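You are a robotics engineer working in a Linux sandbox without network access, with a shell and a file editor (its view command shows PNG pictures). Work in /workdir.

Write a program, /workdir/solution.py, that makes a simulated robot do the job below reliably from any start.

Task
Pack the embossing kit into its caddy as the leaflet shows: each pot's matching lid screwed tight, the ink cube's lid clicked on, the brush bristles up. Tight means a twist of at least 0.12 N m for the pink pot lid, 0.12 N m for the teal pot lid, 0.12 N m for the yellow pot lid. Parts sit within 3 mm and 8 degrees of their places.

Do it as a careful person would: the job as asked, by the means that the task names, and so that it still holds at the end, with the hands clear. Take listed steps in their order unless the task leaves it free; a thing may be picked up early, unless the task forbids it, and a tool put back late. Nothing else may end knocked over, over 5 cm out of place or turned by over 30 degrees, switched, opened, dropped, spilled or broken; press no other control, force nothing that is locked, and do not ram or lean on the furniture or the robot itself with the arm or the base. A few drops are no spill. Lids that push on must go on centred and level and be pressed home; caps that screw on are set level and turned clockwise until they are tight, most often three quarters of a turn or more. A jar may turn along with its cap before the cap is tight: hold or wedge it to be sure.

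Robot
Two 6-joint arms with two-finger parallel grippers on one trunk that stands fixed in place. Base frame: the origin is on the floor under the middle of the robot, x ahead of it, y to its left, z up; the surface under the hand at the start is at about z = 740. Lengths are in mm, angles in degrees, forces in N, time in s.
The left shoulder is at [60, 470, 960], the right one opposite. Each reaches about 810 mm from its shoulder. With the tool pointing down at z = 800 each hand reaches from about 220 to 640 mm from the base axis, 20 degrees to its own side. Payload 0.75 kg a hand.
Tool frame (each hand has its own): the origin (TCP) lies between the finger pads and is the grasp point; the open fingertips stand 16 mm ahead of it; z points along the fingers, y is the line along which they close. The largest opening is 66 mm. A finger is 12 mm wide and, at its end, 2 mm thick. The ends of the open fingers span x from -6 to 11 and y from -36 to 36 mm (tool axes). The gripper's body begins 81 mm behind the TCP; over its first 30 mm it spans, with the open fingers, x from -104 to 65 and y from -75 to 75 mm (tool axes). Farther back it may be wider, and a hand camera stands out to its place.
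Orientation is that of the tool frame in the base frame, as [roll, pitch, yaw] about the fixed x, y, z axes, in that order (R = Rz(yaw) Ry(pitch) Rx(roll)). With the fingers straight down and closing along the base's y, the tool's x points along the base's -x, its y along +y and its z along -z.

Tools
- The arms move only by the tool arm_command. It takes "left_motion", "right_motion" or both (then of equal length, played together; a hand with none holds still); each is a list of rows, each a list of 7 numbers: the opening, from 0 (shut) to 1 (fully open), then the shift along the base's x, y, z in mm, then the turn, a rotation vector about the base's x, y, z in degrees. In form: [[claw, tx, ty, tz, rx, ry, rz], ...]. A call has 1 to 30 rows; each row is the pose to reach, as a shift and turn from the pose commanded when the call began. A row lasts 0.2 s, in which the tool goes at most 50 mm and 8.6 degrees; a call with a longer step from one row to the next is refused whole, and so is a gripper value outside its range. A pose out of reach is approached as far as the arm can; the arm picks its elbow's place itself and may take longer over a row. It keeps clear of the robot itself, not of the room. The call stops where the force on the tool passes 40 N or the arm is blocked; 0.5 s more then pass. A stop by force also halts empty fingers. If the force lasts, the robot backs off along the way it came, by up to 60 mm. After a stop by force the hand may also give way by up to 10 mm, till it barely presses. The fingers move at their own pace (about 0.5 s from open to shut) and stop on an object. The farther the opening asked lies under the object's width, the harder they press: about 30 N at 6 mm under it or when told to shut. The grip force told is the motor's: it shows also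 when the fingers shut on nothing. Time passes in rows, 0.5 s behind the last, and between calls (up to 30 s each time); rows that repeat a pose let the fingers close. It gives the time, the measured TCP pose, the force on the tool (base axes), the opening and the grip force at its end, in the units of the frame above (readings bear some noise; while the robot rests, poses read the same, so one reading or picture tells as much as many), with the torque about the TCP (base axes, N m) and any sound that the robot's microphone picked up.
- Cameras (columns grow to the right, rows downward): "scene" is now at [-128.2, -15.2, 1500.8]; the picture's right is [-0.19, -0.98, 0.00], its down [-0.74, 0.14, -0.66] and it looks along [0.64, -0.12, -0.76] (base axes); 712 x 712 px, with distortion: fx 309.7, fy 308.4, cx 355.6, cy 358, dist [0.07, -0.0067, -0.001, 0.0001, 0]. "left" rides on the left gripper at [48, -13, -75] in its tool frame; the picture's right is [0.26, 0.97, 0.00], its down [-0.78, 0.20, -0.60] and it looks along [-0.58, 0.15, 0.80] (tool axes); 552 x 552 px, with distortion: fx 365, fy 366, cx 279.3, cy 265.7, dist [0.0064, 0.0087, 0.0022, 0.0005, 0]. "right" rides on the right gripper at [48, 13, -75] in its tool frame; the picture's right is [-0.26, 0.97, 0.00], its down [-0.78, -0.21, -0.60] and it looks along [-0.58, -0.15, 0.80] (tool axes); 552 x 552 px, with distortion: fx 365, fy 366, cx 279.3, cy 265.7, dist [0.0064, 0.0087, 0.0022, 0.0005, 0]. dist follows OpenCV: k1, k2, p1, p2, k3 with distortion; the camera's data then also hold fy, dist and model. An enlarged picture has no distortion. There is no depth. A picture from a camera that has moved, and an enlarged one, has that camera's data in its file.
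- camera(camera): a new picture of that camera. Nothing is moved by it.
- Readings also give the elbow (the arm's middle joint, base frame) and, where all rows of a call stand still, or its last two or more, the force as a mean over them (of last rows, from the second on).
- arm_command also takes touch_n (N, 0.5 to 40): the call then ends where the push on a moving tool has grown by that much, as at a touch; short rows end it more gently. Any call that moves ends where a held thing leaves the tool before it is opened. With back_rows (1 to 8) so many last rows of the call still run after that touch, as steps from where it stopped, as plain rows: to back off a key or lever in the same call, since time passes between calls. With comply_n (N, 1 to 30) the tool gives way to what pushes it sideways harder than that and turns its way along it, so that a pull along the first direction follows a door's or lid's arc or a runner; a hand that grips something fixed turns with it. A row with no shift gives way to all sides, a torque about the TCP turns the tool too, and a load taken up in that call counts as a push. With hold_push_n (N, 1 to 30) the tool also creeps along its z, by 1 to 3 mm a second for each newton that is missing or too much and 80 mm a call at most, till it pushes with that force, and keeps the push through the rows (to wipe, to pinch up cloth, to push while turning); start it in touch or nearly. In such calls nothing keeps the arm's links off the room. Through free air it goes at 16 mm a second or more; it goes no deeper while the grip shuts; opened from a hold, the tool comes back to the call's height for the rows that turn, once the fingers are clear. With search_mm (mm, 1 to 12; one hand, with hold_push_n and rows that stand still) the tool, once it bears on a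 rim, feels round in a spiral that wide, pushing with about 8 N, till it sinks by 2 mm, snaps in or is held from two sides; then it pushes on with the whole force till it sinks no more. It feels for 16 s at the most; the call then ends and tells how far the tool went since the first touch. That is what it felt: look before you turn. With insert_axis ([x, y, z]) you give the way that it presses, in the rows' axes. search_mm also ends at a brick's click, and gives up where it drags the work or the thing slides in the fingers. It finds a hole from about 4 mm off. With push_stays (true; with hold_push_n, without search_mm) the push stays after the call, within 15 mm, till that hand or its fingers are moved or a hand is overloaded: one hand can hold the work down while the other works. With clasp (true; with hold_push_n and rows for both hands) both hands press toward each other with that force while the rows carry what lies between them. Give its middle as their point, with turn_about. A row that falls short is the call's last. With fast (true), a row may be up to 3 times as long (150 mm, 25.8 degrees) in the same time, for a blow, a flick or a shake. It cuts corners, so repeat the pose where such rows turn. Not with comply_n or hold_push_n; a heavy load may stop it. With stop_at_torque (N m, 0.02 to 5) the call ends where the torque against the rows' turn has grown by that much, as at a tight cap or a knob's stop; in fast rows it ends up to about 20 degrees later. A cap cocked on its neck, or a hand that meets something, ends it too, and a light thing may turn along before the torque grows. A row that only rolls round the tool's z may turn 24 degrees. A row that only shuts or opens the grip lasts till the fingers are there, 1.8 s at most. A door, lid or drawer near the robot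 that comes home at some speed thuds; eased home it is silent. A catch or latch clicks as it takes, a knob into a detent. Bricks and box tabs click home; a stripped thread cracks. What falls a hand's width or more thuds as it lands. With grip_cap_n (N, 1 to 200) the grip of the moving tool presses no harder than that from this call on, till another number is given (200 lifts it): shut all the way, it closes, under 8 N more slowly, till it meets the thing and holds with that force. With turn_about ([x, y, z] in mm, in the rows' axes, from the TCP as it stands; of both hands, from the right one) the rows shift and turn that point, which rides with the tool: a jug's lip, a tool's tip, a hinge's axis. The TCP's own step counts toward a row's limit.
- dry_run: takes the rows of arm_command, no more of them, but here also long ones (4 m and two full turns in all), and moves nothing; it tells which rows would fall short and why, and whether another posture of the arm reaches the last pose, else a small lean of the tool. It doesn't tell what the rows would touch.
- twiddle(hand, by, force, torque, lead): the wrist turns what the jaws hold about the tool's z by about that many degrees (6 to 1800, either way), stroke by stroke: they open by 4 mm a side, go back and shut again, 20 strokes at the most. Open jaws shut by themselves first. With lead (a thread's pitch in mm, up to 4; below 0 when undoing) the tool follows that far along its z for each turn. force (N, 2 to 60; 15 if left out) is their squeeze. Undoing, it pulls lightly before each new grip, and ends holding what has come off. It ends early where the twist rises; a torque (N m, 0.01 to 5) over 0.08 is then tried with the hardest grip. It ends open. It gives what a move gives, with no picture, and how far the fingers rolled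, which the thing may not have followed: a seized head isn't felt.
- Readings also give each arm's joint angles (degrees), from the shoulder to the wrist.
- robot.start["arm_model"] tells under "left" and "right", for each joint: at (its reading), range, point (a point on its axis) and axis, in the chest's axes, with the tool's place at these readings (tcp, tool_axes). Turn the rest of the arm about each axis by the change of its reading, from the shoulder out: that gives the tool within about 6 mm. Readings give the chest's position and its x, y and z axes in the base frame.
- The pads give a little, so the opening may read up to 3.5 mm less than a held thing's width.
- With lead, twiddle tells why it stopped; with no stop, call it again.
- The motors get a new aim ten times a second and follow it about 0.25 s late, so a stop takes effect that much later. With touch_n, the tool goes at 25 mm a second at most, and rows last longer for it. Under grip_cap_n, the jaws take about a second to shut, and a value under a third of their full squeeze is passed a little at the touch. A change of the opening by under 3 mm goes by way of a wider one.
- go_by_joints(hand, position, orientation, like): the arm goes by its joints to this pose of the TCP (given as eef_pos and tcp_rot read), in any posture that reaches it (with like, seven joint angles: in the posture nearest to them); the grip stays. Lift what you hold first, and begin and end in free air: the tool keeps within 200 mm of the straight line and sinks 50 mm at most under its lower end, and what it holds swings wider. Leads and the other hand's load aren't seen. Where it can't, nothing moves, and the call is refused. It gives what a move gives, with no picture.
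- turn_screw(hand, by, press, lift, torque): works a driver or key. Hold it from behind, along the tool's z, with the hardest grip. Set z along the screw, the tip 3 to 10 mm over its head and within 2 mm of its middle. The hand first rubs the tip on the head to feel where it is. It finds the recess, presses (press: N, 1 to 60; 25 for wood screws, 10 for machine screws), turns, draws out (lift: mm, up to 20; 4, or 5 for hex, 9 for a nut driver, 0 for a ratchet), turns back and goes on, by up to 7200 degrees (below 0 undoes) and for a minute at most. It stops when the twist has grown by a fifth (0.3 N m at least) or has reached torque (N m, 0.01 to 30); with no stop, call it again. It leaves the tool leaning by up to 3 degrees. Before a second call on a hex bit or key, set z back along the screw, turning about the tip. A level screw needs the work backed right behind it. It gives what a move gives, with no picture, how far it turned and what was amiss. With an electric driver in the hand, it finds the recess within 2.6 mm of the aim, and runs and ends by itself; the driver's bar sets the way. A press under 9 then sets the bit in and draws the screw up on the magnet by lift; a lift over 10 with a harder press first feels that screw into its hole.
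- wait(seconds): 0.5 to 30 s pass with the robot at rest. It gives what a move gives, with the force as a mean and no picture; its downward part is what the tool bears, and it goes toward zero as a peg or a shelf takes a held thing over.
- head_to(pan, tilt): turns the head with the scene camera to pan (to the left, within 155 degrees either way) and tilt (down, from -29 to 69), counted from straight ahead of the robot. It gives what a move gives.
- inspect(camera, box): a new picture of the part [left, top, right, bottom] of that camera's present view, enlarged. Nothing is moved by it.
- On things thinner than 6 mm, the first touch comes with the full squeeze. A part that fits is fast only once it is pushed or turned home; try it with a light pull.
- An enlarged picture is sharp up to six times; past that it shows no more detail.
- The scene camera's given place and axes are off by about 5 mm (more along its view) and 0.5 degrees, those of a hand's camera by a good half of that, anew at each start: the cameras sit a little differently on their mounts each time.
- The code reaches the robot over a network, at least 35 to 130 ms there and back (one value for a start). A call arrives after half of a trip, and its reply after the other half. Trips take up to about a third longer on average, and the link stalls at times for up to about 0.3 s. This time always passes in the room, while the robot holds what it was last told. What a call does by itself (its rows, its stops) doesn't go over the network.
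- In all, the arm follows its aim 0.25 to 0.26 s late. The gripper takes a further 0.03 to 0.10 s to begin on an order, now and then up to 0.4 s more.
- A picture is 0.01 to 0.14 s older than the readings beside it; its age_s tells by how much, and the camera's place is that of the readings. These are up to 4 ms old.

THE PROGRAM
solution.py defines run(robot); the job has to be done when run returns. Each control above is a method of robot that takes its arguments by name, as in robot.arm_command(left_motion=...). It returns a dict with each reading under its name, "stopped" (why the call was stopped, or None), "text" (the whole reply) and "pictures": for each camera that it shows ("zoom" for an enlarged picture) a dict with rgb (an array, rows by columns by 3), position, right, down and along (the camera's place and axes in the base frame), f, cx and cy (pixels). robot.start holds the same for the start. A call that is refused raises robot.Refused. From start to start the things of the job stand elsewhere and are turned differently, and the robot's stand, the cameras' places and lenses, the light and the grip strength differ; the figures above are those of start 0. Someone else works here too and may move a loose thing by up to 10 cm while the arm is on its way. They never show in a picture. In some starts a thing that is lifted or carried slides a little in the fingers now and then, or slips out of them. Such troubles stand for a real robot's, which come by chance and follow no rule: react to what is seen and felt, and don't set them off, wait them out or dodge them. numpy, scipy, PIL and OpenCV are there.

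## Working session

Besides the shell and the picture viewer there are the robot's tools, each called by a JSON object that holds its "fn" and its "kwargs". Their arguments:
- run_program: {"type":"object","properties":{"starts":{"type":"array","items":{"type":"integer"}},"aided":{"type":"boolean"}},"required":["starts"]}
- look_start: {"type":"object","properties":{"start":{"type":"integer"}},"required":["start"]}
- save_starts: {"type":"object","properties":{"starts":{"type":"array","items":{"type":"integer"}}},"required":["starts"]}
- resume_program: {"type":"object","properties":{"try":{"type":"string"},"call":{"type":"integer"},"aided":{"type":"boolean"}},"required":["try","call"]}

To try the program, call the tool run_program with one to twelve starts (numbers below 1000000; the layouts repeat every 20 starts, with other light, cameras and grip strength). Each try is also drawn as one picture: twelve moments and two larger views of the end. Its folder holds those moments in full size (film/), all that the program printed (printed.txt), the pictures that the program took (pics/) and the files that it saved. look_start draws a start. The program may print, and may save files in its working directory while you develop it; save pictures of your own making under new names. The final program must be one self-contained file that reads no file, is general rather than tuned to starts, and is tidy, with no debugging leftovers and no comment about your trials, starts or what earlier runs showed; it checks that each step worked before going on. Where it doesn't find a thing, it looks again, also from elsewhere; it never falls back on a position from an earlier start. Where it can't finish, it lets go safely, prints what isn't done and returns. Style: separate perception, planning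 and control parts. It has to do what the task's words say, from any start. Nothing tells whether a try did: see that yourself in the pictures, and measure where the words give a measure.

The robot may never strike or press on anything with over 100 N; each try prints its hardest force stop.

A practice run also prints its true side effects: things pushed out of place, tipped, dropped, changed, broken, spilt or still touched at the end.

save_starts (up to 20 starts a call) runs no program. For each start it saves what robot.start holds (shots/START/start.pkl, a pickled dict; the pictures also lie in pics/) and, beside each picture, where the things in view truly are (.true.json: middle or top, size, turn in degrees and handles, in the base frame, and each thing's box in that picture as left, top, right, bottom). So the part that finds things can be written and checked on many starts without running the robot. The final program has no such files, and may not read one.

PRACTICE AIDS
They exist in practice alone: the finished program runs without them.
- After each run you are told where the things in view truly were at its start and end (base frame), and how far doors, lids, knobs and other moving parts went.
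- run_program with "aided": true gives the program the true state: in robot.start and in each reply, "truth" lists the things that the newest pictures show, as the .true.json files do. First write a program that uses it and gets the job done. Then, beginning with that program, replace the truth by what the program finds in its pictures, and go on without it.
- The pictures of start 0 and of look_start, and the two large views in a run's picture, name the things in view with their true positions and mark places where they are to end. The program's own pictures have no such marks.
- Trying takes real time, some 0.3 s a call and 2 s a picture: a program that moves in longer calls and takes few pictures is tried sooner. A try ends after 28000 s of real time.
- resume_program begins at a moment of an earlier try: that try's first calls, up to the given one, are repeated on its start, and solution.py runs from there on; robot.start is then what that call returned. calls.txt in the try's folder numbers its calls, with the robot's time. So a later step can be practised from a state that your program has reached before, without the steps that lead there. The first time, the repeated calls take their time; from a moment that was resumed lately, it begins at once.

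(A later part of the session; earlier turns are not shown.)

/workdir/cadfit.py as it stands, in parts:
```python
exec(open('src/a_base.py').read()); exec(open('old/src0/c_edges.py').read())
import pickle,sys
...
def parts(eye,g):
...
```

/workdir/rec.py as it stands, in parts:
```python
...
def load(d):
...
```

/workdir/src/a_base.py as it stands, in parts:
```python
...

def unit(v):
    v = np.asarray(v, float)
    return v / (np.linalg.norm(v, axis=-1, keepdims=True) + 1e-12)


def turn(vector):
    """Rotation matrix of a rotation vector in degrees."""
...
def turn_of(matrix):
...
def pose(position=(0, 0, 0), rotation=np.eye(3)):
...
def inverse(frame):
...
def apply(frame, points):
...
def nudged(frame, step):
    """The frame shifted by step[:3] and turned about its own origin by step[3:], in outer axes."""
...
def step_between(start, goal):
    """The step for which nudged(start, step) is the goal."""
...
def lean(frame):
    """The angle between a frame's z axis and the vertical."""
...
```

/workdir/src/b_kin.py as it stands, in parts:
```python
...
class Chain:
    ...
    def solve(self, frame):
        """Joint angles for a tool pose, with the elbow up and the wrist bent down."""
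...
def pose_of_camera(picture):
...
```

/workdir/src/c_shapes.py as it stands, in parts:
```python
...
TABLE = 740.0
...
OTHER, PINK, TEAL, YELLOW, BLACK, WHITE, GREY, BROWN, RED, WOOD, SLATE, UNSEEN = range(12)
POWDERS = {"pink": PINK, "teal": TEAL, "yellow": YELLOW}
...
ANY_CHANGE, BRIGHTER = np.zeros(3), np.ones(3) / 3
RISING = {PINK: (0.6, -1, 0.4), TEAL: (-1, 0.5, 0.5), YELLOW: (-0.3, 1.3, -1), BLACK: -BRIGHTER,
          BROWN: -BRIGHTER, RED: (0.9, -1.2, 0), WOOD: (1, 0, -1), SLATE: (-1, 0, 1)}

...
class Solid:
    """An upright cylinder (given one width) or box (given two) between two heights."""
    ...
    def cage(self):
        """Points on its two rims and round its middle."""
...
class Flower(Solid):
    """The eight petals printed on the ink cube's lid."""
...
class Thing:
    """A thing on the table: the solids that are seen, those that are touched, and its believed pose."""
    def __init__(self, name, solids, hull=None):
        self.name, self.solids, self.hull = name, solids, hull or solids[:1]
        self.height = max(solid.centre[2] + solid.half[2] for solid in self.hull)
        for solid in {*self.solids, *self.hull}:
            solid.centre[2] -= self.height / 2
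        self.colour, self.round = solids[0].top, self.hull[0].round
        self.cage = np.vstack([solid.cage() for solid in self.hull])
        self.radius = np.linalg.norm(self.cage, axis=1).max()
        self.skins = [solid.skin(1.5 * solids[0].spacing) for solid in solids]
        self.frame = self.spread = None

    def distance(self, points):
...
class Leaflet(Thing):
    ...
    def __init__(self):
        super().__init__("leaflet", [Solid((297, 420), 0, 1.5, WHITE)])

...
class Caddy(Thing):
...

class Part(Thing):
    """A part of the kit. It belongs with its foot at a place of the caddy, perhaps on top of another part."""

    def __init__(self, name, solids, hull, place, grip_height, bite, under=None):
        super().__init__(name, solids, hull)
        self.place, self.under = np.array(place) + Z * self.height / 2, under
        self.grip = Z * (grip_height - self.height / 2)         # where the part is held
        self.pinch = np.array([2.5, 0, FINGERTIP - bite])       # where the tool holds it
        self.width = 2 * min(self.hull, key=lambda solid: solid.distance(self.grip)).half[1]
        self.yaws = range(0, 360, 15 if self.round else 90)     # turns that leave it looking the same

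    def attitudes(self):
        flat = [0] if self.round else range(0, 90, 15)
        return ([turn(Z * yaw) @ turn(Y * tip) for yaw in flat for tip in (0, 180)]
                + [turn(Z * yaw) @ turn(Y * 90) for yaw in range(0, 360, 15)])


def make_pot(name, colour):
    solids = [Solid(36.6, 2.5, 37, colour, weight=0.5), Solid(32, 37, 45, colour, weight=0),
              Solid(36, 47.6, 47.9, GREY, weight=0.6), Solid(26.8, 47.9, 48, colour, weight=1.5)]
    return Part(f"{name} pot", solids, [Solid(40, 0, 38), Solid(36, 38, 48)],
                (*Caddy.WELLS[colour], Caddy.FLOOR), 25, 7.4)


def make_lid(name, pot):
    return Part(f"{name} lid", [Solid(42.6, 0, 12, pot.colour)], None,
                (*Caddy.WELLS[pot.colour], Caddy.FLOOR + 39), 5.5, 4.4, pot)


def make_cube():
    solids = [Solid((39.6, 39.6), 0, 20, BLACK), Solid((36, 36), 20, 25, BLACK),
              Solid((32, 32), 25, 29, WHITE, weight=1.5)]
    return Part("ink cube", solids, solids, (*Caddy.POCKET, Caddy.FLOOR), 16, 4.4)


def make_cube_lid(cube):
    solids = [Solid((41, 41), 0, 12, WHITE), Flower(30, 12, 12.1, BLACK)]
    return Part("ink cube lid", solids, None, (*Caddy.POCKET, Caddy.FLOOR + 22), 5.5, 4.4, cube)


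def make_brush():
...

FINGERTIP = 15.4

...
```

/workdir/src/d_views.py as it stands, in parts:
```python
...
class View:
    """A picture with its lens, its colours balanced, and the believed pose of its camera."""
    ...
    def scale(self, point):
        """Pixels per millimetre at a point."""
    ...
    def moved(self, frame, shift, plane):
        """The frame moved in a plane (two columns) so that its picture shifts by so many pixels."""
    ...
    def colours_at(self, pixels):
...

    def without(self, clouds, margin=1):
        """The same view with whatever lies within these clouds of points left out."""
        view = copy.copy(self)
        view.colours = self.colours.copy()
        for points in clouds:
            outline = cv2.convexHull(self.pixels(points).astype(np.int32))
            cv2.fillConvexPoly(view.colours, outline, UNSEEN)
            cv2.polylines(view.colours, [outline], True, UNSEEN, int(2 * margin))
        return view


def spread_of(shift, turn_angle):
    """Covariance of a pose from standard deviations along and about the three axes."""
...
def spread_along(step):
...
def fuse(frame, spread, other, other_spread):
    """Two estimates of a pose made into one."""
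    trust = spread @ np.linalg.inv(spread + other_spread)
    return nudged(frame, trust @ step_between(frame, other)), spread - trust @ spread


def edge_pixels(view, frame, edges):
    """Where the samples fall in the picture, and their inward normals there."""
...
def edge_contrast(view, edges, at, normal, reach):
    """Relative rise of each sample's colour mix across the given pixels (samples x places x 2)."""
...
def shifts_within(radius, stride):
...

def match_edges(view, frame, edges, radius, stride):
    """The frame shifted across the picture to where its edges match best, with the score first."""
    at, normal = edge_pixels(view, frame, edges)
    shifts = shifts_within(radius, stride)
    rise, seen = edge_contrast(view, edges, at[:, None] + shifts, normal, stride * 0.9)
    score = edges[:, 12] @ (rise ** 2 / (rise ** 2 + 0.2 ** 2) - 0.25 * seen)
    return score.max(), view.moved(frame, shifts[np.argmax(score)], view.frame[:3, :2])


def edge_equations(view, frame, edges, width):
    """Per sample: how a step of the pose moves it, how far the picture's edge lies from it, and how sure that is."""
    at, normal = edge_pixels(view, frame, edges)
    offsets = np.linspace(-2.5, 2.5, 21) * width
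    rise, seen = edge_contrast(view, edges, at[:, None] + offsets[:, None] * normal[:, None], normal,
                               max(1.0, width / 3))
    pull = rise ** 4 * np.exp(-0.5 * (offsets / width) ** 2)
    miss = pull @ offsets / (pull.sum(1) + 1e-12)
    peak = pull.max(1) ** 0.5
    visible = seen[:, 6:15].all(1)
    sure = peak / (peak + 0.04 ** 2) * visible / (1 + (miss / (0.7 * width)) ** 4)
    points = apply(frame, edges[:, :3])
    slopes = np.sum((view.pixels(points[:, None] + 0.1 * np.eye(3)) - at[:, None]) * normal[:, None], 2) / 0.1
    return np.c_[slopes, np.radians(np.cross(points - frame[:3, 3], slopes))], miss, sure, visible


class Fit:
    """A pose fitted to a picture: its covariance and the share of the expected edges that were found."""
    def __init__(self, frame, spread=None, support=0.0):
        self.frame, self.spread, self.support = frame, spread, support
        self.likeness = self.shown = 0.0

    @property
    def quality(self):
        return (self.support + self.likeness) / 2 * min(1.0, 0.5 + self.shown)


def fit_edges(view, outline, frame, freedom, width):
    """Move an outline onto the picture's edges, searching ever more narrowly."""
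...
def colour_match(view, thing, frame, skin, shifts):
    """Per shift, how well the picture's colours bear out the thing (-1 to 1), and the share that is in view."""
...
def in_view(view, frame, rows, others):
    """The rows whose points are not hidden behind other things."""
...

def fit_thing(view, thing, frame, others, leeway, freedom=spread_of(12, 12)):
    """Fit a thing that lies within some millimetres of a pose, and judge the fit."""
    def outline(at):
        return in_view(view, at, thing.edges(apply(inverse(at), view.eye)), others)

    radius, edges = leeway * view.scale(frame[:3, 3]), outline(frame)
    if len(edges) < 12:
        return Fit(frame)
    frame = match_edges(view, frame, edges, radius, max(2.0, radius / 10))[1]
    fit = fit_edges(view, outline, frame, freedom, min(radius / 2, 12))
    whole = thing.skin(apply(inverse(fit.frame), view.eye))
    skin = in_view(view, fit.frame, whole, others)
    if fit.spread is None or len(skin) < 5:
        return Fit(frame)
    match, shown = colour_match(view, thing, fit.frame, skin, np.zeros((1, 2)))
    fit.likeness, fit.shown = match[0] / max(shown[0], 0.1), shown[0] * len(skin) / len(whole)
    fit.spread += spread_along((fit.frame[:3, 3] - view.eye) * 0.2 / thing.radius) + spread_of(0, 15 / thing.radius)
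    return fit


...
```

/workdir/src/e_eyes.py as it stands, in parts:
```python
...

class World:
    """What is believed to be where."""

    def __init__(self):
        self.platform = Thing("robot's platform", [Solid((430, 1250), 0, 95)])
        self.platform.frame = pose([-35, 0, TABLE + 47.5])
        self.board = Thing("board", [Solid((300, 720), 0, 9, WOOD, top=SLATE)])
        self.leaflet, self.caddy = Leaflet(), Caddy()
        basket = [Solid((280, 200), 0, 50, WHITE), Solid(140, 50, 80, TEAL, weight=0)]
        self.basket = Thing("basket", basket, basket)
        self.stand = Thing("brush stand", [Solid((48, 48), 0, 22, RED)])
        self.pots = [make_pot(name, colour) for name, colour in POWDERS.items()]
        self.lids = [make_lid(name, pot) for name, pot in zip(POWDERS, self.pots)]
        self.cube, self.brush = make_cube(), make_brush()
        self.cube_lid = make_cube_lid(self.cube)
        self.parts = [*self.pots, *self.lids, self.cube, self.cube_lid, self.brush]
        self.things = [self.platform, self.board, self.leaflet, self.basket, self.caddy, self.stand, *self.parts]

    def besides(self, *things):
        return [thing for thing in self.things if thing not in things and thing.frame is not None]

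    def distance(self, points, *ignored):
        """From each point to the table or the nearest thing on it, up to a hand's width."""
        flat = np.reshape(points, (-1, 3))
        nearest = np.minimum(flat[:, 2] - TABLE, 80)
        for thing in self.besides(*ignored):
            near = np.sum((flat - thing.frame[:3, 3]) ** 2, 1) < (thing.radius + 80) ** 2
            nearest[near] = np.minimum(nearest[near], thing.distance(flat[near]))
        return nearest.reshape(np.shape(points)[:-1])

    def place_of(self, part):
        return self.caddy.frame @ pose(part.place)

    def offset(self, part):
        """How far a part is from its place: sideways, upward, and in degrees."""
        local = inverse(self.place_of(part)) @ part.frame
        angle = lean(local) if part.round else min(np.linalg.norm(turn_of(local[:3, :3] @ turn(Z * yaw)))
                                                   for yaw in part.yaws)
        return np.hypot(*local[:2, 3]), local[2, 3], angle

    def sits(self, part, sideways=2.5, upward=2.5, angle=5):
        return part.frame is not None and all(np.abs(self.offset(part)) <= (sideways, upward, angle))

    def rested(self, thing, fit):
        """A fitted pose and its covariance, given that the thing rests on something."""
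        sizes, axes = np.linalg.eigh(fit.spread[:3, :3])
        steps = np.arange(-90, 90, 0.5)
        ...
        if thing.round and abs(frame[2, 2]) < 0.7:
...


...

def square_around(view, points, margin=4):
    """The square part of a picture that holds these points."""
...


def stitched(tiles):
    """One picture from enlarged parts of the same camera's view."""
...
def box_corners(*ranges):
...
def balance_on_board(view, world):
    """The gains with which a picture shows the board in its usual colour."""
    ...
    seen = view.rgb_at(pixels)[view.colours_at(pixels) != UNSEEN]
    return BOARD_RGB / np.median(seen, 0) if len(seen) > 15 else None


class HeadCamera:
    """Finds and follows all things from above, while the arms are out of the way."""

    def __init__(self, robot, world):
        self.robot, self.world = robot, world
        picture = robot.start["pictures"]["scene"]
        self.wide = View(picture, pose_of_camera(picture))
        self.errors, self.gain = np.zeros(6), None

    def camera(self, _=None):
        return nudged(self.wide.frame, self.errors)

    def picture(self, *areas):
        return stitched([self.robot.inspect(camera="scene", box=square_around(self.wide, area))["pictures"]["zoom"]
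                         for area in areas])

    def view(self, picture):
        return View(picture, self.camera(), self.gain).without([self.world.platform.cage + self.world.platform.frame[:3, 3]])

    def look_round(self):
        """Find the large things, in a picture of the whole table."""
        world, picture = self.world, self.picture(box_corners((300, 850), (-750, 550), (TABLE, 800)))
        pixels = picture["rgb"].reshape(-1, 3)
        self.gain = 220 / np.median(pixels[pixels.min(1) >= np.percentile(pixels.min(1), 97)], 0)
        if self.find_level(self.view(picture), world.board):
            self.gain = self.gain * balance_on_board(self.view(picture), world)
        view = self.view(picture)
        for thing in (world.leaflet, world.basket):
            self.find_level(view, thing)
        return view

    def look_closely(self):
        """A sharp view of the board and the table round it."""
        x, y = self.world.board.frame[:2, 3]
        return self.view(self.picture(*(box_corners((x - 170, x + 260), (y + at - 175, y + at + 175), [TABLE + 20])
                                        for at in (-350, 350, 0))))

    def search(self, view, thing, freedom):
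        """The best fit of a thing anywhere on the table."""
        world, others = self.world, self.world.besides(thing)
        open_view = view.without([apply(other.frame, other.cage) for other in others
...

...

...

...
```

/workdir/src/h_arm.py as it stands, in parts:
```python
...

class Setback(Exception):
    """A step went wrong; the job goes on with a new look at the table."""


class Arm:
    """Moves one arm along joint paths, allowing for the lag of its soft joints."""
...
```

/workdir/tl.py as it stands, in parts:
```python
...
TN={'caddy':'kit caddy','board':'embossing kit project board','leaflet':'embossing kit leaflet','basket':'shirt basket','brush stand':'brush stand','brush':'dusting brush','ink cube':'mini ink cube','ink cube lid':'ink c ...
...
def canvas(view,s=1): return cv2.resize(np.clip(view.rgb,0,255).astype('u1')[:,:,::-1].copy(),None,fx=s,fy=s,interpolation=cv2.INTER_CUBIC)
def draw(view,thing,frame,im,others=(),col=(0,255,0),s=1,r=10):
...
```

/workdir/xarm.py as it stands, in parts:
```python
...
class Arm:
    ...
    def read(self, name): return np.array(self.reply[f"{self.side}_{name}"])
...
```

View /workdir/v/m.png

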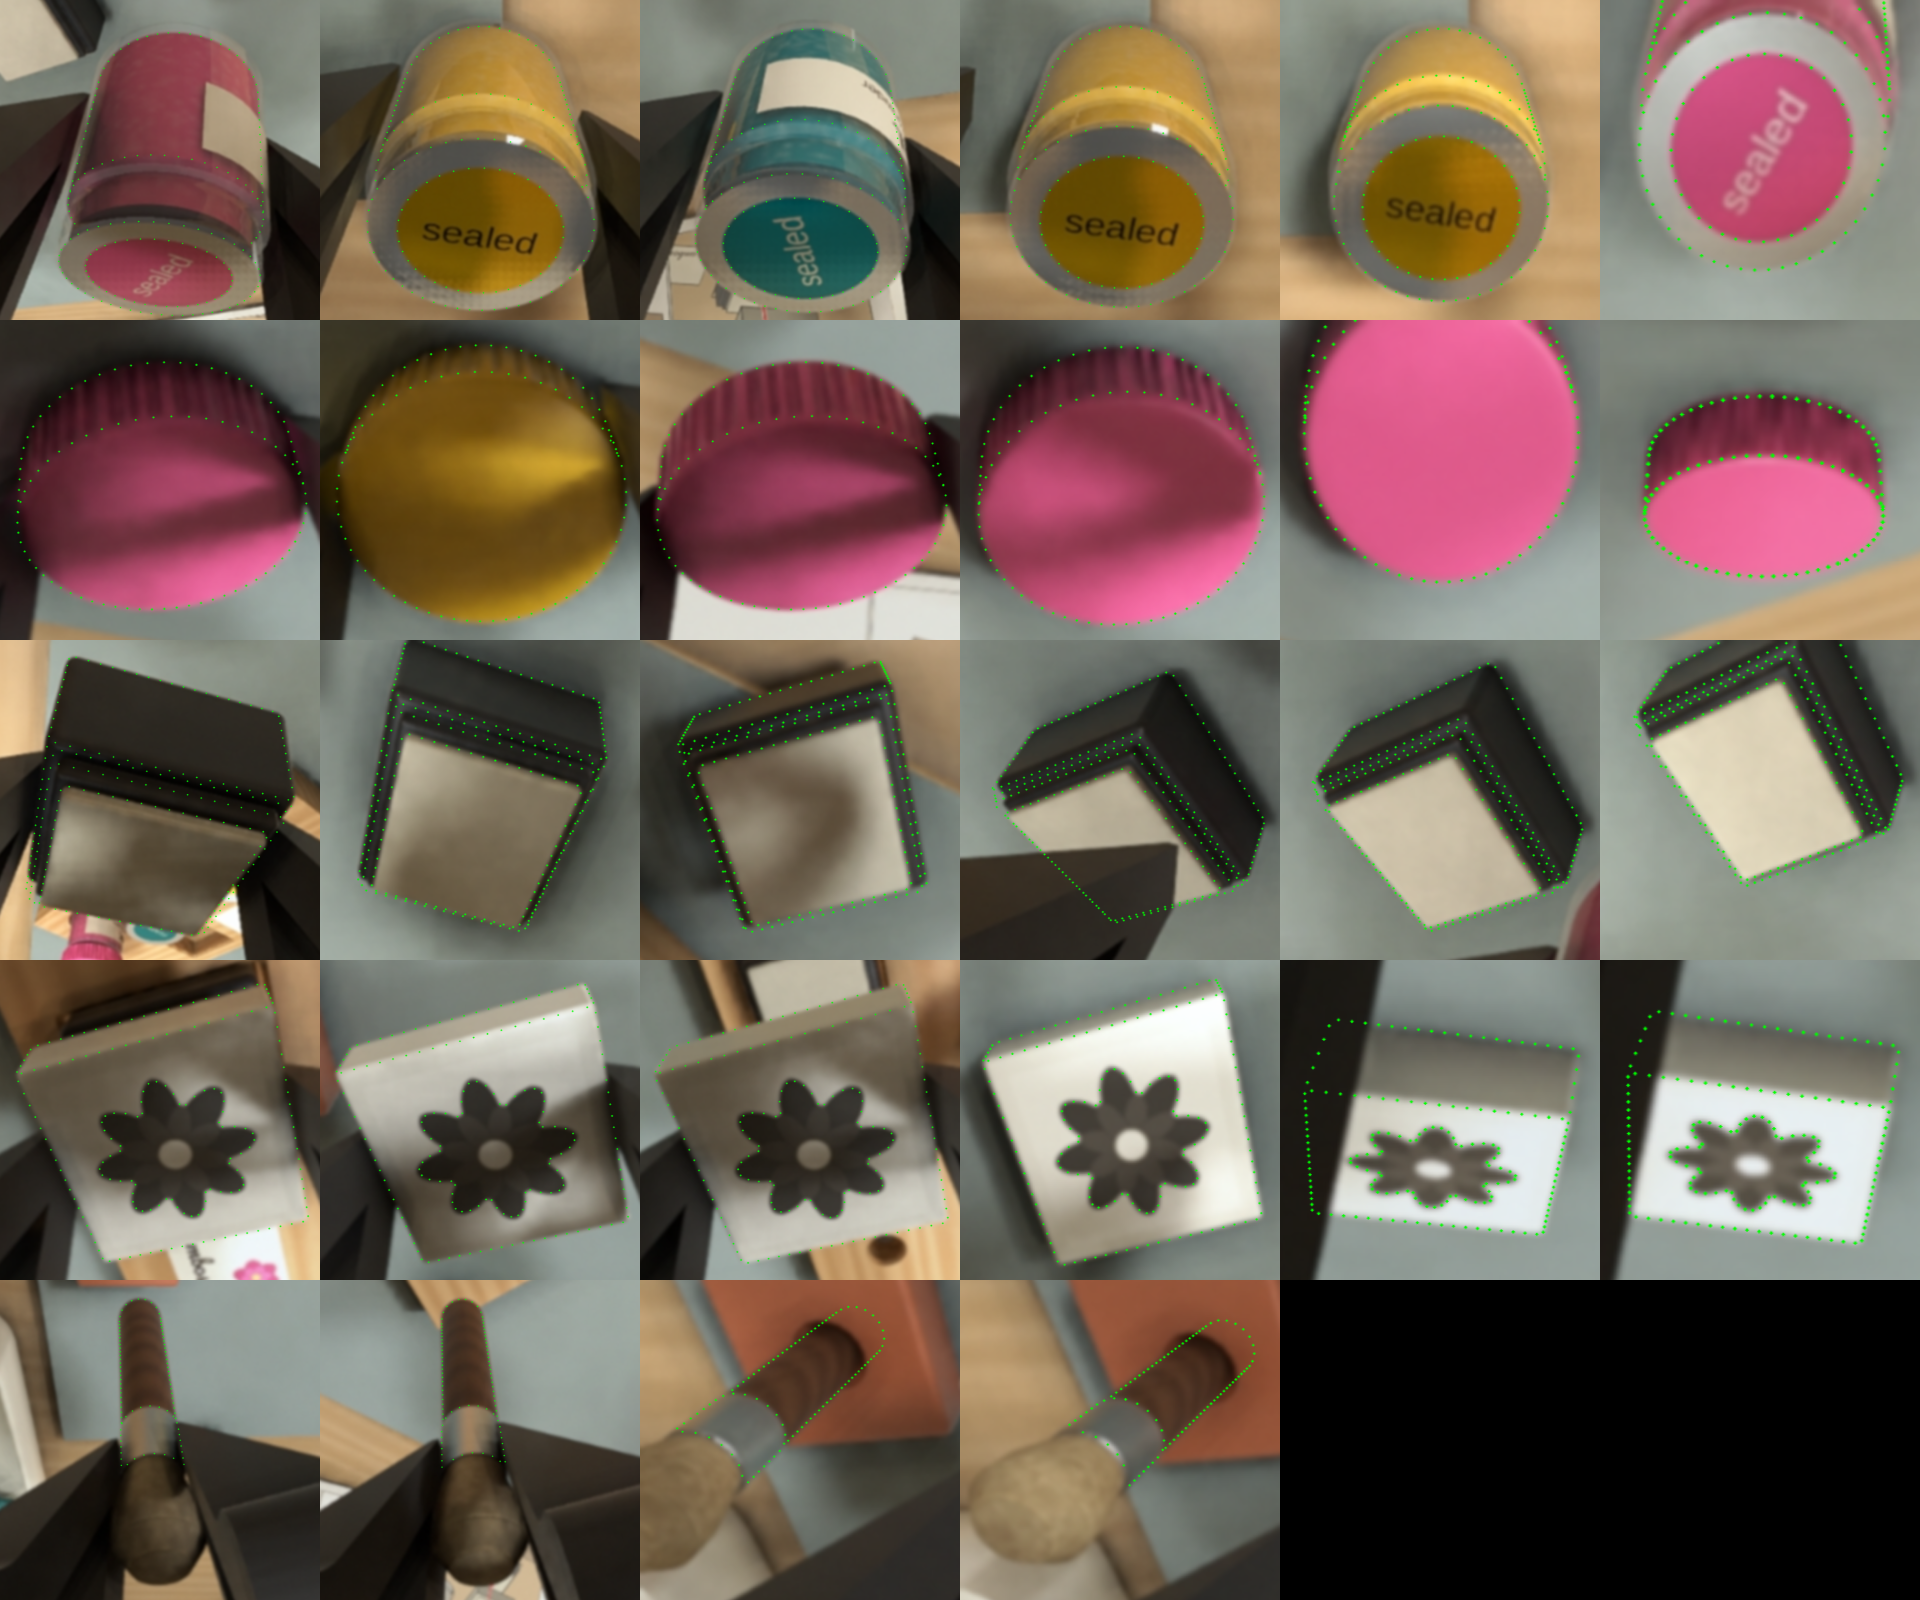

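```bash
cd /workdir && python3 - <<'E'
import re
def sub(f,a,b):
    s=open(f).read(); assert s.count(a)==1,(f,a,s.count(a)); open(f,'w').write(s.replace(a,b))
open('ed.py','w').write('''def sub(f,a,b):
    f='src/'+f; s=open(f).read(); assert s.count(a)==1,(f,a,s.count(a)); open(f,'w').write(s.replace(a,b))
def cut(f,a,b,new):
    f='src/'+f; s=open(f).read(); assert s.count(a)==1,(f,a,s.count(a)); i=s.index(a); j=len(s) if b is None else s.index(b,i+1); open(f,'w').write(s[:i]+new+s[j:])
''')
from ed import *
f='c_shapes.py'
sub(f,"BROWN: -BRIGHTER, RED","WHITE: (0, 0.3, 0.7), BROWN: -BRIGHTER, RED")
sub(f,"        self.frame = self.spread = None\n","        self.frame = None\n")
sub(f,'''        super().__init__("leaflet", [Solid((297, 420), 0, 1.5, WHITE)])''','''        super().__init__("leaflet", [Solid((297, 420), 0, 1.5, WHITE)])''')
cut(f,"class Part(Thing):","FINGERTIP = 15.4",'''class Part(Thing):
    """A part of the kit. It belongs with its foot at a place of the caddy, perhaps on top of another part."""

    def __init__(self, name, solids, hull, place, entry, grip, bite=4.4, pitch=0, under=None):
        super().__init__(name, solids, hull)
        self.place, self.under = np.array(place) + Z * self.height / 2, under
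        self.foot = -Z * self.height / 2
        self.entry = entry                      # how far above its place it meets the rim
        self.grip = self.foot + Z * grip        # where it is held
        self.bite = bite                        # how far the fingertips reach past that
        self.pitch = pitch                      # the slant at which it is best held
        self.width = 2 * min(self.hull, key=lambda solid: solid.distance(self.grip)).half[1]
        self.likes = [pose(rotation=turn(Z * yaw)) for yaw in range(0, 360, 15 if self.round else 90)]
        self.loose = under is not None          # still to be screwed or clicked on

    def attitudes(self):
        flat = [0] if self.round else range(0, 90, 15)
        return ([turn(Z * yaw) @ turn(Y * tip) for yaw in flat for tip in (0, 180)]
                + [turn(Z * yaw) @ turn(Y * 90) for yaw in range(0, 360, 15)])

    def nearest_like(self, frame, other):
        """Of the poses in which it looks as it does in this one, that which is nearest to another."""
        return max((frame @ like for like in self.likes), key=lambda same: np.sum(same[:3, :3] * other[:3, :3]))


def make_pot(name, colour):
    solids = [Solid(37.3, 3.4, 36, colour, weight=0.5), Solid(32, 36, 45, colour, weight=0),
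              Solid(35.5, 47.6, 47.9, GREY, weight=0.6), Solid(26.1, 47.9, 48, colour, weight=1.5)]
    return Part(f"{name} pot", solids, [Solid(40, 0, 38), Solid(36, 38, 48)],
                (*Caddy.WELLS[colour], Caddy.FLOOR), entry=15, grip=25, bite=7.4)


def make_lid(name, pot):
    return Part(f"{name} lid", [Solid(42.6, 0.7, 11.5, pot.colour)], [Solid(43, 0, 12)],
                (*Caddy.WELLS[pot.colour], Caddy.FLOOR + 39), entry=9, grip=5.5, under=pot)


def make_cube():
    solids = [Solid((39, 39), 0, 23, BLACK), Solid((36.6, 36.6), 23, 26.3, BLACK),
              Solid((32.5, 32.5), 26.3, 28.4, WHITE, weight=1.5)]
    return Part("ink cube", solids, solids, (*Caddy.POCKET, Caddy.FLOOR), entry=15, grip=17)


def make_cube_lid(cube):
    solids = [Solid((40.6, 40.6), 0, 12, GREY), Flower(27.7, 12, 12.1, BLACK)]
    return Part("ink cube lid", solids, None, (*Caddy.POCKET, Caddy.FLOOR + 22), entry=7, grip=5.5, under=cube)


def make_brush():
    solids = [Solid(13.3, 0, 59, BROWN), Solid(13.9, 59, 76, GREY, weight=0.5),
              Solid(16, 76, 94, WOOD, weight=0), Solid(10, 94, 99, WOOD, weight=0)]
    return Part("brush", solids, solids, (*Caddy.BRUSH_HOLE, Caddy.FLOOR), entry=15, grip=68, pitch=30)


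''')
f='d_views.py'
cut(f,"def match_edges","def edge_equations",'''def edge_match(view, frame, edges, shifts, stride):
    """Per shift, how well the picture's edges bear out the samples (-0.25 to 0.75)."""
    at, normal = edge_pixels(view, frame, edges)
    rise, seen = edge_contrast(view, edges, at[:, None] + shifts, normal, stride * 0.9)
    return edges[:, 12] @ (rise ** 2 / (rise ** 2 + 0.2 ** 2) - 0.25 * seen) / edges[:, 12].sum()


def best_shifted(view, frames, edges, radius):
    """Of some poses, each shifted across the picture, the one whose edges match best."""
    stride = max(2.0, radius / 12)
    shifts = shifts_within(radius, stride)
    scores = np.array([edge_match(view, frame, edges, shifts, stride) for frame in frames])
    which, shift = np.unravel_index(np.argmax(scores), scores.shape)
    return view.moved(frames[which], shifts[shift], view.frame[:3, :2])


''')
cut(f,"def fit_thing",None,'''def fit_thing(view, thing, frame, others, leeway, freedom=spread_of(12, 12), variants=()):
    """Fit a thing that lies within some millimetres of a pose, or of variants of it, and judge the fit."""
    def outline(at):
        return in_view(view, frame, thing.edges(apply(inverse(at), view.eye)), others)

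    radius, edges = leeway * view.scale(frame[:3, 3]), outline(frame)
    if len(edges) < 12:
        return Fit(frame)
    start = best_shifted(view, [frame, *variants], edges, radius)
    fit = fit_edges(view, outline, start, freedom, min(radius / 2, 12))
    whole = thing.skin(apply(inverse(fit.frame), view.eye))
    skin = in_view(view, frame, whole, others)
    if fit.spread is None or len(skin) < 5:
        return Fit(frame)
    match, shown = colour_match(view, thing, fit.frame, skin, np.zeros((1, 2)))
    fit.likeness, fit.shown = match[0] / max(shown[0], 0.1), shown[0] * len(skin) / len(whole)
    fit.spread += spread_along((fit.frame[:3, 3] - view.eye) * 0.4 / thing.breadth) + spread_of(0, 15 / thing.radius)
    return fit


def likely_poses(view, thing, ground, count=6):
    """The poses anywhere on the ground at which the picture suits the thing best."""
    cell = min(1.5 * thing.radius, 130)
    spots = np.array([*itertools.product(np.arange(200, 850, cell), np.arange(-800, 650, cell), [TABLE])])
    spots[:, 2] = ground(spots)
    found = []
    for spot in spots:
        middle = spot + Z * thing.height / 4
        stride = 0.075 * cell * view.scale(middle)
        shifts = shifts_within(8.5 * stride, stride)
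        if np.mean(view.colours_at(view.pixels(middle) + shifts[None]) == thing.colour) < 0.02:
            continue
        for attitude in thing.attitudes():
            frame = pose(spot - Z * (thing.cage @ attitude[2]).min(), attitude)
            eye = apply(inverse(frame), view.eye)
            skin = thing.skin(eye)
            match = colour_match(view, thing, frame, skin[::1 + len(skin) // 200], shifts)[0]
            if match.max() < -0.5:
                break
            if match.max() > 0:
                near = shifts[match > 0]
                match = match[match > 0] + 2 * edge_match(view, frame, thing.edges(eye), near, stride)
                found.append((match.max(), frame, near[np.argmax(match)]))
    found.sort(key=lambda entry: -entry[0])
    poses = []
    for _, frame, shift in found[:60]:
        frame = view.moved(frame, shift, np.eye(3)[:, :2])
        if all(np.linalg.norm(step_between(frame, other)) > 25 for other in poses):
            poses.append(frame)
    return poses[:count]
''')
sub(f,"        self.likeness = self.shown = 0.0\n","        self.likeness = self.shown = self.doubt = 0.0\n")
sub(f,"min(1.0, 0.5 + self.shown)\n","min(1.0, 0.5 + self.shown) - self.doubt\n")
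sub(f,'''    def without(self''','''    def placed(self, frame):
        view = copy.copy(self)
        view.frame = frame
        return view

    def without(self''')
sub('c_shapes.py',"        self.colour, self.round = solids[0].top, self.hull[0].round\n","        self.colour = WHITE if solids[0].top == GREY else solids[0].top\n        self.round, self.breadth = self.hull[0].round, 2 * self.hull[0].half[0]\n")
f='e_eyes.py'
cut(f,"class World:","def square_around",'''class World:
    """What is believed to be where."""

    def __init__(self):
        self.platform = Thing("robot's platform", [Solid((430, 1250), 0, 95)])
        self.platform.frame = pose([-35, 0, TABLE + 47.5])
        self.board = Thing("board", [Solid((300, 720), 8.9, 9, SLATE)], [Solid((300, 720), 0, 9)])
        self.leaflet, self.caddy = Leaflet(), Caddy()
        basket = [Solid((298, 228), 48, 50, WHITE), Solid((280, 210), 0, 48, GREY, weight=0),
                  Solid(140, 50, 80, TEAL, weight=0)]
        self.basket = Thing("basket", basket, [Solid((300, 230), 0, 50), Solid(140, 50, 115)])
        self.stand = Thing("brush stand", [Solid((48, 48), 0, 22, RED), Solid(14, 22, 50, BROWN, weight=0)])
        self.pots = [make_pot(name, colour) for name, colour in POWDERS.items()]
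        self.lids = [make_lid(name, pot) for name, pot in zip(POWDERS, self.pots)]
        self.cube, self.brush = make_cube(), make_brush()
        self.cube_lid = make_cube_lid(self.cube)
        self.parts = [*self.pots, *self.lids, self.cube, self.cube_lid, self.brush]
        self.things = [self.platform, self.board, self.leaflet, self.basket, self.caddy, self.stand, *self.parts]

    def besides(self, *things):
        return [thing for thing in self.things if thing not in things and thing.frame is not None]

    def distance(self, points, *ignored):
        """From each point to the table or the nearest thing on it, up to a hand's width."""
        flat = np.reshape(points, (-1, 3))
        nearest = np.minimum(flat[:, 2] - TABLE, 80)
        for thing in self.besides(*ignored):
            near = np.sum((flat - thing.frame[:3, 3]) ** 2, 1) < (thing.radius + nearest) ** 2
            if near.any():
                nearest[near] = np.minimum(nearest[near], thing.distance(flat[near]))
        return nearest.reshape(np.shape(points)[:-1])

    def ground(self, points, thing):
        """The height at which a thing would rest under each point."""
        height = np.full(np.shape(points)[:-1], TABLE)
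        for base in self.besides(*self.things[self.things.index(thing):], self.platform, self.leaflet, self.basket):
            over = np.all(np.abs(apply(inverse(base.frame), points))[..., :2] < base.hull[0].half[:2], -1)
            height[over] = base.frame[2, 3] + base.height / 2
        return height

    def place_of(self, part):
        return self.caddy.frame @ pose(part.place)

    def sockets(self, thing):
        """The poses in which something holds the thing upright."""
        sockets = []
        if thing in self.parts and self.caddy.frame is not None and (not thing.under or self.sits(thing.under)):
            sockets.append(self.place_of(thing))
        if thing is self.brush and self.stand.frame is not None:
            sockets.append(self.stand.frame @ pose(Z * (thing.height / 2 - 6.5)))
        return sockets

    def sits(self, part):
        """Whether a part is at its place, or a lid ready to be fastened there."""
        if part.frame is None or self.caddy.frame is None:
            return False
        off = inverse(part.nearest_like(self.place_of(part), part.frame)) @ part.frame
        angle = lean(off) if part.round else np.linalg.norm(turn_of(off))
        return np.hypot(*off[:2, 3]) < 3 and angle < 6 and abs(off[2, 3]) < (6.5 if part.loose else 2.5)

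    def settle(self, thing, fit):
        """Correct a fit by the knowledge that the thing stands in a socket or rests on the ground."""
        play = spread_of([1, 1, 3], [2, 2, 50 if thing.round else 2])
        for socket in self.sockets(thing):
            socket = thing.nearest_like(socket, fit.frame)
            miss = step_between(fit.frame, socket)
            if miss @ np.linalg.solve(fit.spread + play, miss) < 20:
                fit.frame = fuse(fit.frame, fit.spread, socket, play)
                return fit
        sizes, axes = np.linalg.eigh(fit.spread[:3, :3])
        level = levelled(fit.frame, thing.round)
        flat = np.linalg.norm(step_between(fit.frame, level)) < np.clip(180 / thing.radius, 1.5, 6)
        frame = level if flat else fit.frame
        steps = np.arange(-90, 90, 0.25)
        points = apply(frame, thing.cage[::3]) + steps[:, None, None] * axes[:, 2]
        gaps = np.min(points[..., 2] - self.ground(points, thing), 1)
        costs = np.where(gaps > 4, 16, gaps ** 2) + steps ** 2 / sizes[2]
        best = np.argmin(costs)
        if gaps[best] < 4:
            rest = nudged(frame, steps[best] * axes[:, 2] - gaps[best] * Z)
            fit.frame = fuse(fit.frame, fit.spread, rest, LYING_FLAT if flat else spread_of([50, 50, 2], 50))
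        fit.doubt = costs[best] / 150
        return fit


LYING_FLAT = spread_of([50, 50, 0.5], [0.2, 0.2, 50])
FOUND = 0.5         # the least quality of a fit that is believed


def levelled(frame, rolls=False):
    """The frame turned to lie flat on its lowest face, or on its side if it rolls."""
    upmost = max([*frame[:3, :3].T, *-frame[:3, :3].T], key=lambda axis: axis[2])
    if rolls and abs(frame[2, 2]) < 0.7:
        upmost = unit(Z - frame[2, 2] * frame[:3, 2])
    return nudged(frame, np.r_[0, 0, 0, np.degrees(np.cross(upmost, Z))])


def search(world, view, thing):
    """Rough poses of a thing that may be anywhere in a view."""
    known = [apply(other.frame, other.cage) for other in world.besides(thing, world.board, world.caddy)]
    return likely_poses(view.without(known), thing, lambda points: world.ground(points, thing))


def best_fit(world, view, thing, guesses, leeway):
    fits = [fit_thing(view, thing, guess, world.besides(thing, world.board), leeway)
            for guess in guesses if guess is not None]
    return max((world.settle(thing, fit) for fit in fits if fit.support),
               key=lambda fit: fit.quality + 0.02 * fit.frame[2, 2], default=Fit(None))


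def find(world, view, thing):
    """The pose of a thing, where it is expected or else anywhere in the view; None if it isn't seen."""
    fit = best_fit(world, view, thing, [thing.frame, *world.sockets(thing)], 6)
    if fit.quality < FOUND + 0.2:
        other = best_fit(world, view, thing, search(world, view, thing), 3 + thing.radius / 6)
        fit = other if other.quality > fit.quality + 0.05 else fit
    return fit.frame if fit.quality > FOUND else None


''')
sub('d_views.py',"    return nudged(frame, trust @ step_between(frame, other)), spread - trust @ spread","    return nudged(frame, trust @ step_between(frame, other))")
cut(f,"class HeadCamera",None,'''class HeadCamera:
    """Finds and follows all things from above, while the arms are out of the way."""

    def __init__(self, robot, world):
        self.robot, self.world = robot, world
        picture = robot.start["pictures"]["scene"]
        self.wide, self.gain = View(picture, pose_of_camera(picture)), None

    def picture(self, *areas):
        return stitched([self.robot.inspect(camera="scene", box=square_around(self.wide, area))["pictures"]["zoom"]
                         for area in areas])

    def view(self, picture):
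        platform = self.world.platform
        return View(picture, self.wide.frame, self.gain).without([apply(platform.frame, platform.cage)])

    def find_large(self, view, thing):
        world = self.world
        fits = [fit_thing(view, thing, guess, world.besides(thing, world.board), 30, LYING_FLAT)
                for guess in search(world, view, thing)]
        best = max(fits, key=lambda fit: fit.quality, default=Fit(None))
        if best.quality > 0.35:
            thing.frame = best.frame

    def look_round(self):
        """Find the large things, in a picture of the whole table."""
        world, picture = self.world, self.picture(box_corners((300, 850), (-750, 550), (TABLE, 800)))
        pixels = picture["rgb"].reshape(-1, 3)
        self.gain = 220 / np.median(pixels[pixels.min(1) >= np.percentile(pixels.min(1), 97)], 0)
        self.find_large(self.view(picture), world.board)
        if world.board.frame is None:
            raise Setback("the board is not to be seen")
        self.gain = self.gain * balance_on_board(self.view(picture), world)
        view = self.view(picture)
        for thing in (world.board, world.leaflet, world.basket):
            self.find_large(view, thing)

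    def look_closely(self):
        """A sharp view of the board and the table round it."""
        x, y = self.world.board.frame[:2, 3]
        return self.view(self.picture(*(box_corners((x - 170, x + 260), (y + at - 175, y + at + 175), [TABLE + 20])
                                        for at in (-350, 350, 0))))

    def level(self, view):
        """Correct the camera's pose so that it sees the board lie flat on the table."""
        board = self.world.board
        seen = fit_thing(view, board, board.frame, self.world.besides(board), 10).frame
        camera = nudged(view.frame, step_between(seen, levelled(seen)))
        board.frame = camera @ inverse(view.frame) @ seen
        rise = Z * (TABLE + board.height / 2 - board.frame[2, 3])
        board.frame = nudged(board.frame, rise)
        self.wide.frame = nudged(camera, rise)

    def survey(self, view):
        """Bring the poses of the caddy and the parts up to date."""
        world = self.world
        packed = {part: inverse(world.caddy.frame) @ part.frame for part in world.parts if world.sits(part)}
        caddy = find(world, view, world.caddy)
        if caddy is None:
            raise Setback("the caddy is not to be seen")
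        world.caddy.frame = caddy
        for part, in_caddy in packed.items():
            part.frame = caddy @ in_caddy
        things = [world.stand, *world.parts[::-1]]
        for _ in range(2):
            for thing in things:
                if not any(part.under is thing and world.sits(part) for part in world.parts):
                    thing.frame = find(world, view, thing)
            things = [thing for thing in things if thing.frame is None]
''')
sub('h_arm.py','''class Setback(Exception):
    """A step went wrong; the job goes on with a new look at the table."""


''','')
sub('a_base.py','''def unit(v):''','''class Setback(Exception):
    """A step went wrong; the job goes on with a new look at the table."""


def unit(v):''')
sub('e_eyes.py',"if len(seen) > 15 else None","if len(seen) > 15 else np.ones(3)")
E
cat > t1.py <<'E'
from tl import *
import tl
Q={}
_bf=tl.best_fit
def bf(w,v,th,g,l):
    t0=time.time(); f=_bf(w,v,th,g,l)
    if f.quality>=Q.get(th.name,Fit(None)).quality: Q[th.name]=f
    return f
tl.best_fit=bf
for s in map(int,sys.argv[1:]):
    R=load(f'014_start{s}'); T={t['name']:t for n,k,r in R for t in r.get('truth',[])}; Q.clear()
    class Rb: start=R[0][2]
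    w=World(); H=HeadCamera(Rb,w); P=[r['pictures']['zoom'] for n,k,r in R if n=='inspect']
    full=[r['pictures']['scene'] for n,k,r in R if n=='camera'][0]
    H.picture=lambda *a: full if len(a)==1 else stitched([P[0],P[2],P[1]])
    t0=time.time(); H.look_round(); c0=H.wide.frame; H.level(H.look_closely()); H.look_round(); t1=time.time(); v=H.look_closely()
    try: H.survey(v)
    except Setback as e: print(e)
    print('==',s,'round %.1f survey %.1f'%(t1-t0,time.time()-t1),'cam',step_between(c0,H.wide.frame))
    d0=np.r_[np.median([(th.frame[:3,3]-T[TN[th.name]]['centre'])[:2] for th in w.parts if th.frame is not None],0),0]
    for th in w.things[1:]:
        t=T.get(TN[th.name]); f=Q.get(th.name,Fit(None))
        if t: print(f'{th.name:13s}','NOT FOUND' if th.frame is None else '%s lean %.1f/%d'%(th.frame[:3,3]-t['centre']-d0,lean(th.frame),t['tilt']),'sup %.2f like %.2f shown %.2f doubt %.2f'%(f.support,f.likeness,f.shown,f.doubt))
    im=canvas(v)
    for th in w.besides(w.platform): draw(v,th,th.frame,im,w.besides(th,w.board))
    cv2.imwrite(f'v/s{s}.png',im)
E
export OMP_NUM_THREADS=1; python3 t1.py 0 3
```

```text
== 0 round 6.5 survey 18.6 cam [ 0.    0.    0.52 -0.41  0.27  0.  ]
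board         [-0.53  0.18  4.26] lean 0.0/0 sup 0.00 like 0.00 shown 0.00 doubt 0.00
leaflet       [-19.92  -1.19   0.01] lean 63.0/0 sup 0.00 like 0.00 shown 0.00 doubt 0.00
caddy         [-1.64 -0.18  3.37] lean 0.1/0 sup 0.99 like 0.65 shown 1.00 doubt 0.05
brush stand   [0.95 1.48 3.67] lean 0.0/0 sup 0.97 like 0.79 shown 1.00 doubt 0.06
pink pot      [-1.56 -2.01  3.76] lean 0.0/0 sup 0.90 like 0.72 shown 1.00 doubt 0.00
teal pot      [-0.31 -0.51  3.73] lean 0.0/0 sup 0.77 like 0.49 shown 1.00 doubt 0.01
yellow pot    [ 0.    0.   -0.03] lean 89.9/90 sup 0.57 like 0.58 shown 1.00 doubt 0.00
pink lid      [0.45 0.49 3.75] lean 0.0/0 sup 0.96 like 1.00 shown 1.00 doubt 0.00
teal lid      [0.62 1.72 3.73] lean 0.0/0 sup 0.88 like 1.00 shown 1.00 doubt 0.01
yellow lid    [-1.48 -1.2   3.74] lean 0.0/0 sup 0.91 like 1.00 shown 1.00 doubt 0.00
ink cube      [ 0.01 -1.18  3.94] lean 0.1/0 sup 0.77 like 0.88 shown 1.00 doubt 0.00
ink cube lid  [-5.93  7.02 19.55] lean 80.8/0 sup 0.92 like 0.82 shown 1.00 doubt 0.01
brush         [0.8  1.57 2.34] lean 0.2/0 sup 0.86 like 0.51 shown 0.54 doubt 0.00
== 3 round 6.7 survey 32.5 cam [ 0.    0.    1.74  0.36 -0.09 -0.  ]
board         [ 0.14 -0.17  4.79] lean 0.0/0 sup 0.00 like 0.00 shown 0.00 doubt 0.00
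caddy         [-0.91 -0.4   3.92] lean 0.1/0 sup 0.99 like 0.80 shown 1.00 doubt 0.04
brush stand   [1.55 1.86 4.19] lean 0.0/0 sup 0.95 like 0.82 shown 1.00 doubt 0.05
pink pot      [-2.09 -1.9   4.28] lean 0.0/0 sup 0.86 like 0.83 shown 1.00 doubt 0.00
teal pot      [-1.33 -0.26  3.85] lean 18.0/17 sup 0.81 like 0.62 shown 1.00 doubt 0.00
yellow pot    [ 0.78  0.   -0.02] lean 0.0/0 sup 0.84 like 0.32 shown 1.00 doubt 0.00
pink lid      [-0.34  0.59  4.27] lean 0.0/0 sup 0.98 like 1.00 shown 1.00 doubt 0.00
teal lid      [ 5.83 -0.64 -0.03] lean 0.0/0 sup 0.98 like 0.99 shown 1.00 doubt 0.01
yellow lid    [1.74 0.63 4.26] lean 0.0/0 sup 0.93 like 1.00 shown 1.00 doubt 0.00
ink cube      [ 0.   -1.03  4.46] lean 0.0/0 sup 0.82 like 0.86 shown 1.00 doubt 0.00
ink cube lid  [-9.87  4.31 19.8 ] lean 71.8/0 sup 0.93 like 0.97 shown 1.00 doubt 0.00
brush         [1.38 1.93 2.72] lean 0.4/0 sup 0.90 like 0.62 shown 0.58 doubt 0.00
```

```bash
cd /workdir && python3 - <<'E'
from ed import *
f='e_eyes.py'
sub(f,'''        view = self.view(picture)
        for thing in (world.board, world.leaflet, world.basket):
''','''        self.find_large(self.view(picture), world.board)
        self.level(self.look_closely())
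        view = self.view(picture)
        for thing in (world.leaflet, world.basket):
''')
s=open('t1.py').read().replace("H.look_round(); c0=H.wide.frame; H.level(H.look_closely()); H.look_round();","c0=H.wide.frame; H.look_round();")
s+='''    pickle.dump({t.name:t.frame for t in w.things},open(f'/tmp/w{s}.pkl','wb'))
    if len(sys.argv)==2:
        th=w.cube_lid
        for g in search(w,v,th):
            f=_bf(w,v,th,[g],7); print(g[:3,3],lean(g),f.frame is not None and (f.frame[:3,3],lean(f.frame)),f.support,f.likeness,f.doubt)
'''
open('t1.py','w').write(s)
E
export OMP_NUM_THREADS=1; python3 -m cProfile -s cumtime t1.py 0 | head -60
```

```text
== 0 round 3.3 survey 19.3 cam [ 0.    0.    0.52 -0.41  0.27  0.  ]
board         [-1.08  0.35  0.5 ] lean 0.0/0 sup 0.00 like 0.00 shown 0.00 doubt 0.00
leaflet       [-16.14   0.11  -8.77] lean 63.0/0 sup 0.00 like 0.00 shown 0.00 doubt 0.00
caddy         [-1.    0.36 -0.15] lean 0.1/0 sup 0.99 like 0.65 shown 1.00 doubt 0.01
brush stand   [ 1.54  0.39 -0.08] lean 0.0/0 sup 0.97 like 0.79 shown 1.00 doubt 0.05
pink pot      [-1.49 -0.27  0.01] lean 0.0/0 sup 0.90 like 0.71 shown 1.00 doubt 0.00
teal pot      [-0.24 -0.48 -0.02] lean 0.0/0 sup 0.76 like 0.50 shown 1.00 doubt 0.01
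yellow pot    [-2.17  1.04 -0.03] lean 89.9/90 sup 0.57 like 0.58 shown 1.00 doubt 0.00
pink lid      [ 0.73  0.   -0.  ] lean 0.0/0 sup 0.96 like 1.00 shown 1.00 doubt 0.00
teal lid      [ 1.57  0.69 -0.03] lean 0.0/0 sup 0.88 like 1.00 shown 1.00 doubt 0.00
yellow lid    [-0.52  0.1  -0.01] lean 0.0/0 sup 0.91 like 1.00 shown 1.00 doubt 0.00
ink cube      [ 0.   -0.24  0.19] lean 0.0/0 sup 0.77 like 0.89 shown 1.00 doubt 0.00
ink cube lid  [ 1.33 -0.13 -0.01] lean 0.0/0 sup 0.99 like 0.74 shown 1.00 doubt 0.00
brush         [ 1.4   0.46 -1.25] lean 0.2/0 sup 0.88 like 0.51 shown 0.54 doubt 0.00
[ 333.33 -418.46  769.3 ] 90.0 (array([ 333.21, -420.76,  770.89]), np.float64(81.09352498705333)) 0.925553319919517 0.8142607002825363 0.0032974292635382417
[ 529.31 -794.06  760.3 ] 90.0 (array([ 527.65, -793.95,  763.35]), np.float64(91.45042672270093)) 0.5764587525150903 0.9512159628804981 0.001612680964541552
[ 490.02 -749.39  804.27] 90.0 (array([ 491.89, -751.57,  802.49]), np.float64(91.96965692315042)) 0.5925553319919515 0.9878918403926794 0.10666666666666667
[ 535.35 -806.36  746.  ] 180.0 (array([ 534.8 , -803.39,  749.36]), np.float64(172.84894308874811)) 0.43561368209255513 0.9887826712154705 0.0010156505250262223
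[ 340.02 -427.03  755.  ] 0.0 (array([ 340.31, -426.93,  754.99]), np.float64(0.014310082599296458)) 0.9877600979192166 0.7356280026453331 0.0009169452293438785
[ 493.68 -755.31  789.97] 180.0 (array([ 494.95, -756.4 ,  790.16]), np.float64(168.89330857758955)) 0.5563380281690139 0.9374974480623549 0.10666842373559153
         9168457 function calls (9144190 primitive calls) in 29.574 seconds

   Ordered by: cumulative time

   ncalls  tottime  percall  cumtime  percall filename:lineno(function)
    385/1    0.003    0.000   29.575   29.575 {built-in method builtins.exec}
        1    0.001    0.001   29.575   29.575 t1.py:1(<module>)
       16    0.007    0.000   25.869    1.617 e_eyes.py:102(search)
       16    0.247    0.015   25.852    1.616 d_views.py:226(likely_poses)
        1    0.000    0.000   19.237   19.237 e_eyes.py:215(survey)
       11    0.000    0.000   19.236    1.749 e_eyes.py:115(find)
     7950    2.174    0.000   12.535    0.002 d_views.py:122(edge_match)
     9874    3.754    0.000    9.546    0.001 d_views.py:107(edge_contrast)
     9578    5.120    0.001    7.163    0.001 d_views.py:183(colour_match)
    64878    3.545    0.000    3.545    0.000 {remap}
        1    0.001    0.001    3.278    3.278 e_eyes.py:184(look_round)
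        4    0.000    0.000    3.081    0.770 e_eyes.py:176(find_large)
    48852    0.929    0.000    2.729    0.000 c_shapes.py:67(blocks)
    19749    0.019    0.000    2.681    0.000 d_views.py:60(rgb_at)
    53486    0.193    0.000    2.651    0.000 c_shapes.py:152(unhidden)
     8445    0.070    0.000    2.569    0.000 c_shapes.py:160(edges)
       28    0.000    0.000    2.348    0.084 e_eyes.py:108(best_fit)
    19748    0.010    0.000    2.333    0.000 einsumfunc.py:1057(einsum)
    19748    2.322    0.000    2.322    0.000 {built-in method numpy._core._multiarray_umath.c_einsum}
       97    0.002    0.000    2.314    0.024 d_views.py:206(fit_thing)
       22    0.000    0.000    2.142    0.097 t1.py:5(bf)
     9579    0.273    0.000    2.071    0.000 c_shapes.py:164(skin)
       97    0.029    0.000    1.888    0.019 d_views.py:166(fit_edges)
    59036    0.682    0.000    1.576    0.000 d_views.py:39(pixels)
     9874    0.199    0.000    1.436    0.000 d_views.py:98(edge_pixels)
   408100    1.406    0.000    1.406    0.000 {method 'reduce' of 'numpy.ufunc' objects}
    45129    0.036    0.000    1.391    0.000 d_views.py:63(colours_at)
    16756    0.432    0.000    1.387    0.000 c_shapes.py:84(edges)
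     1924    0.218    0.000    1.150    0.001 d_views.py:138(edge_equations)
       56    0.002    0.000    0.902    0.016 __init__.py:1(<module>)
     1183    0.052    0.000    0.808    0.001 c_shapes.py:197(edges)
    48852    0.038    0.000    0.725    0.000 fromnumeric.py:968(sort)
   145193    0.117    0.000    0.702    0.000 fromnumeric.py:2338(sum)
   139474    0.675    0.000    0.697    0.000 a_base.py:41(apply)
     9432    0.030    0.000    0.617    0.000 a_base.py:51(step_between)
```

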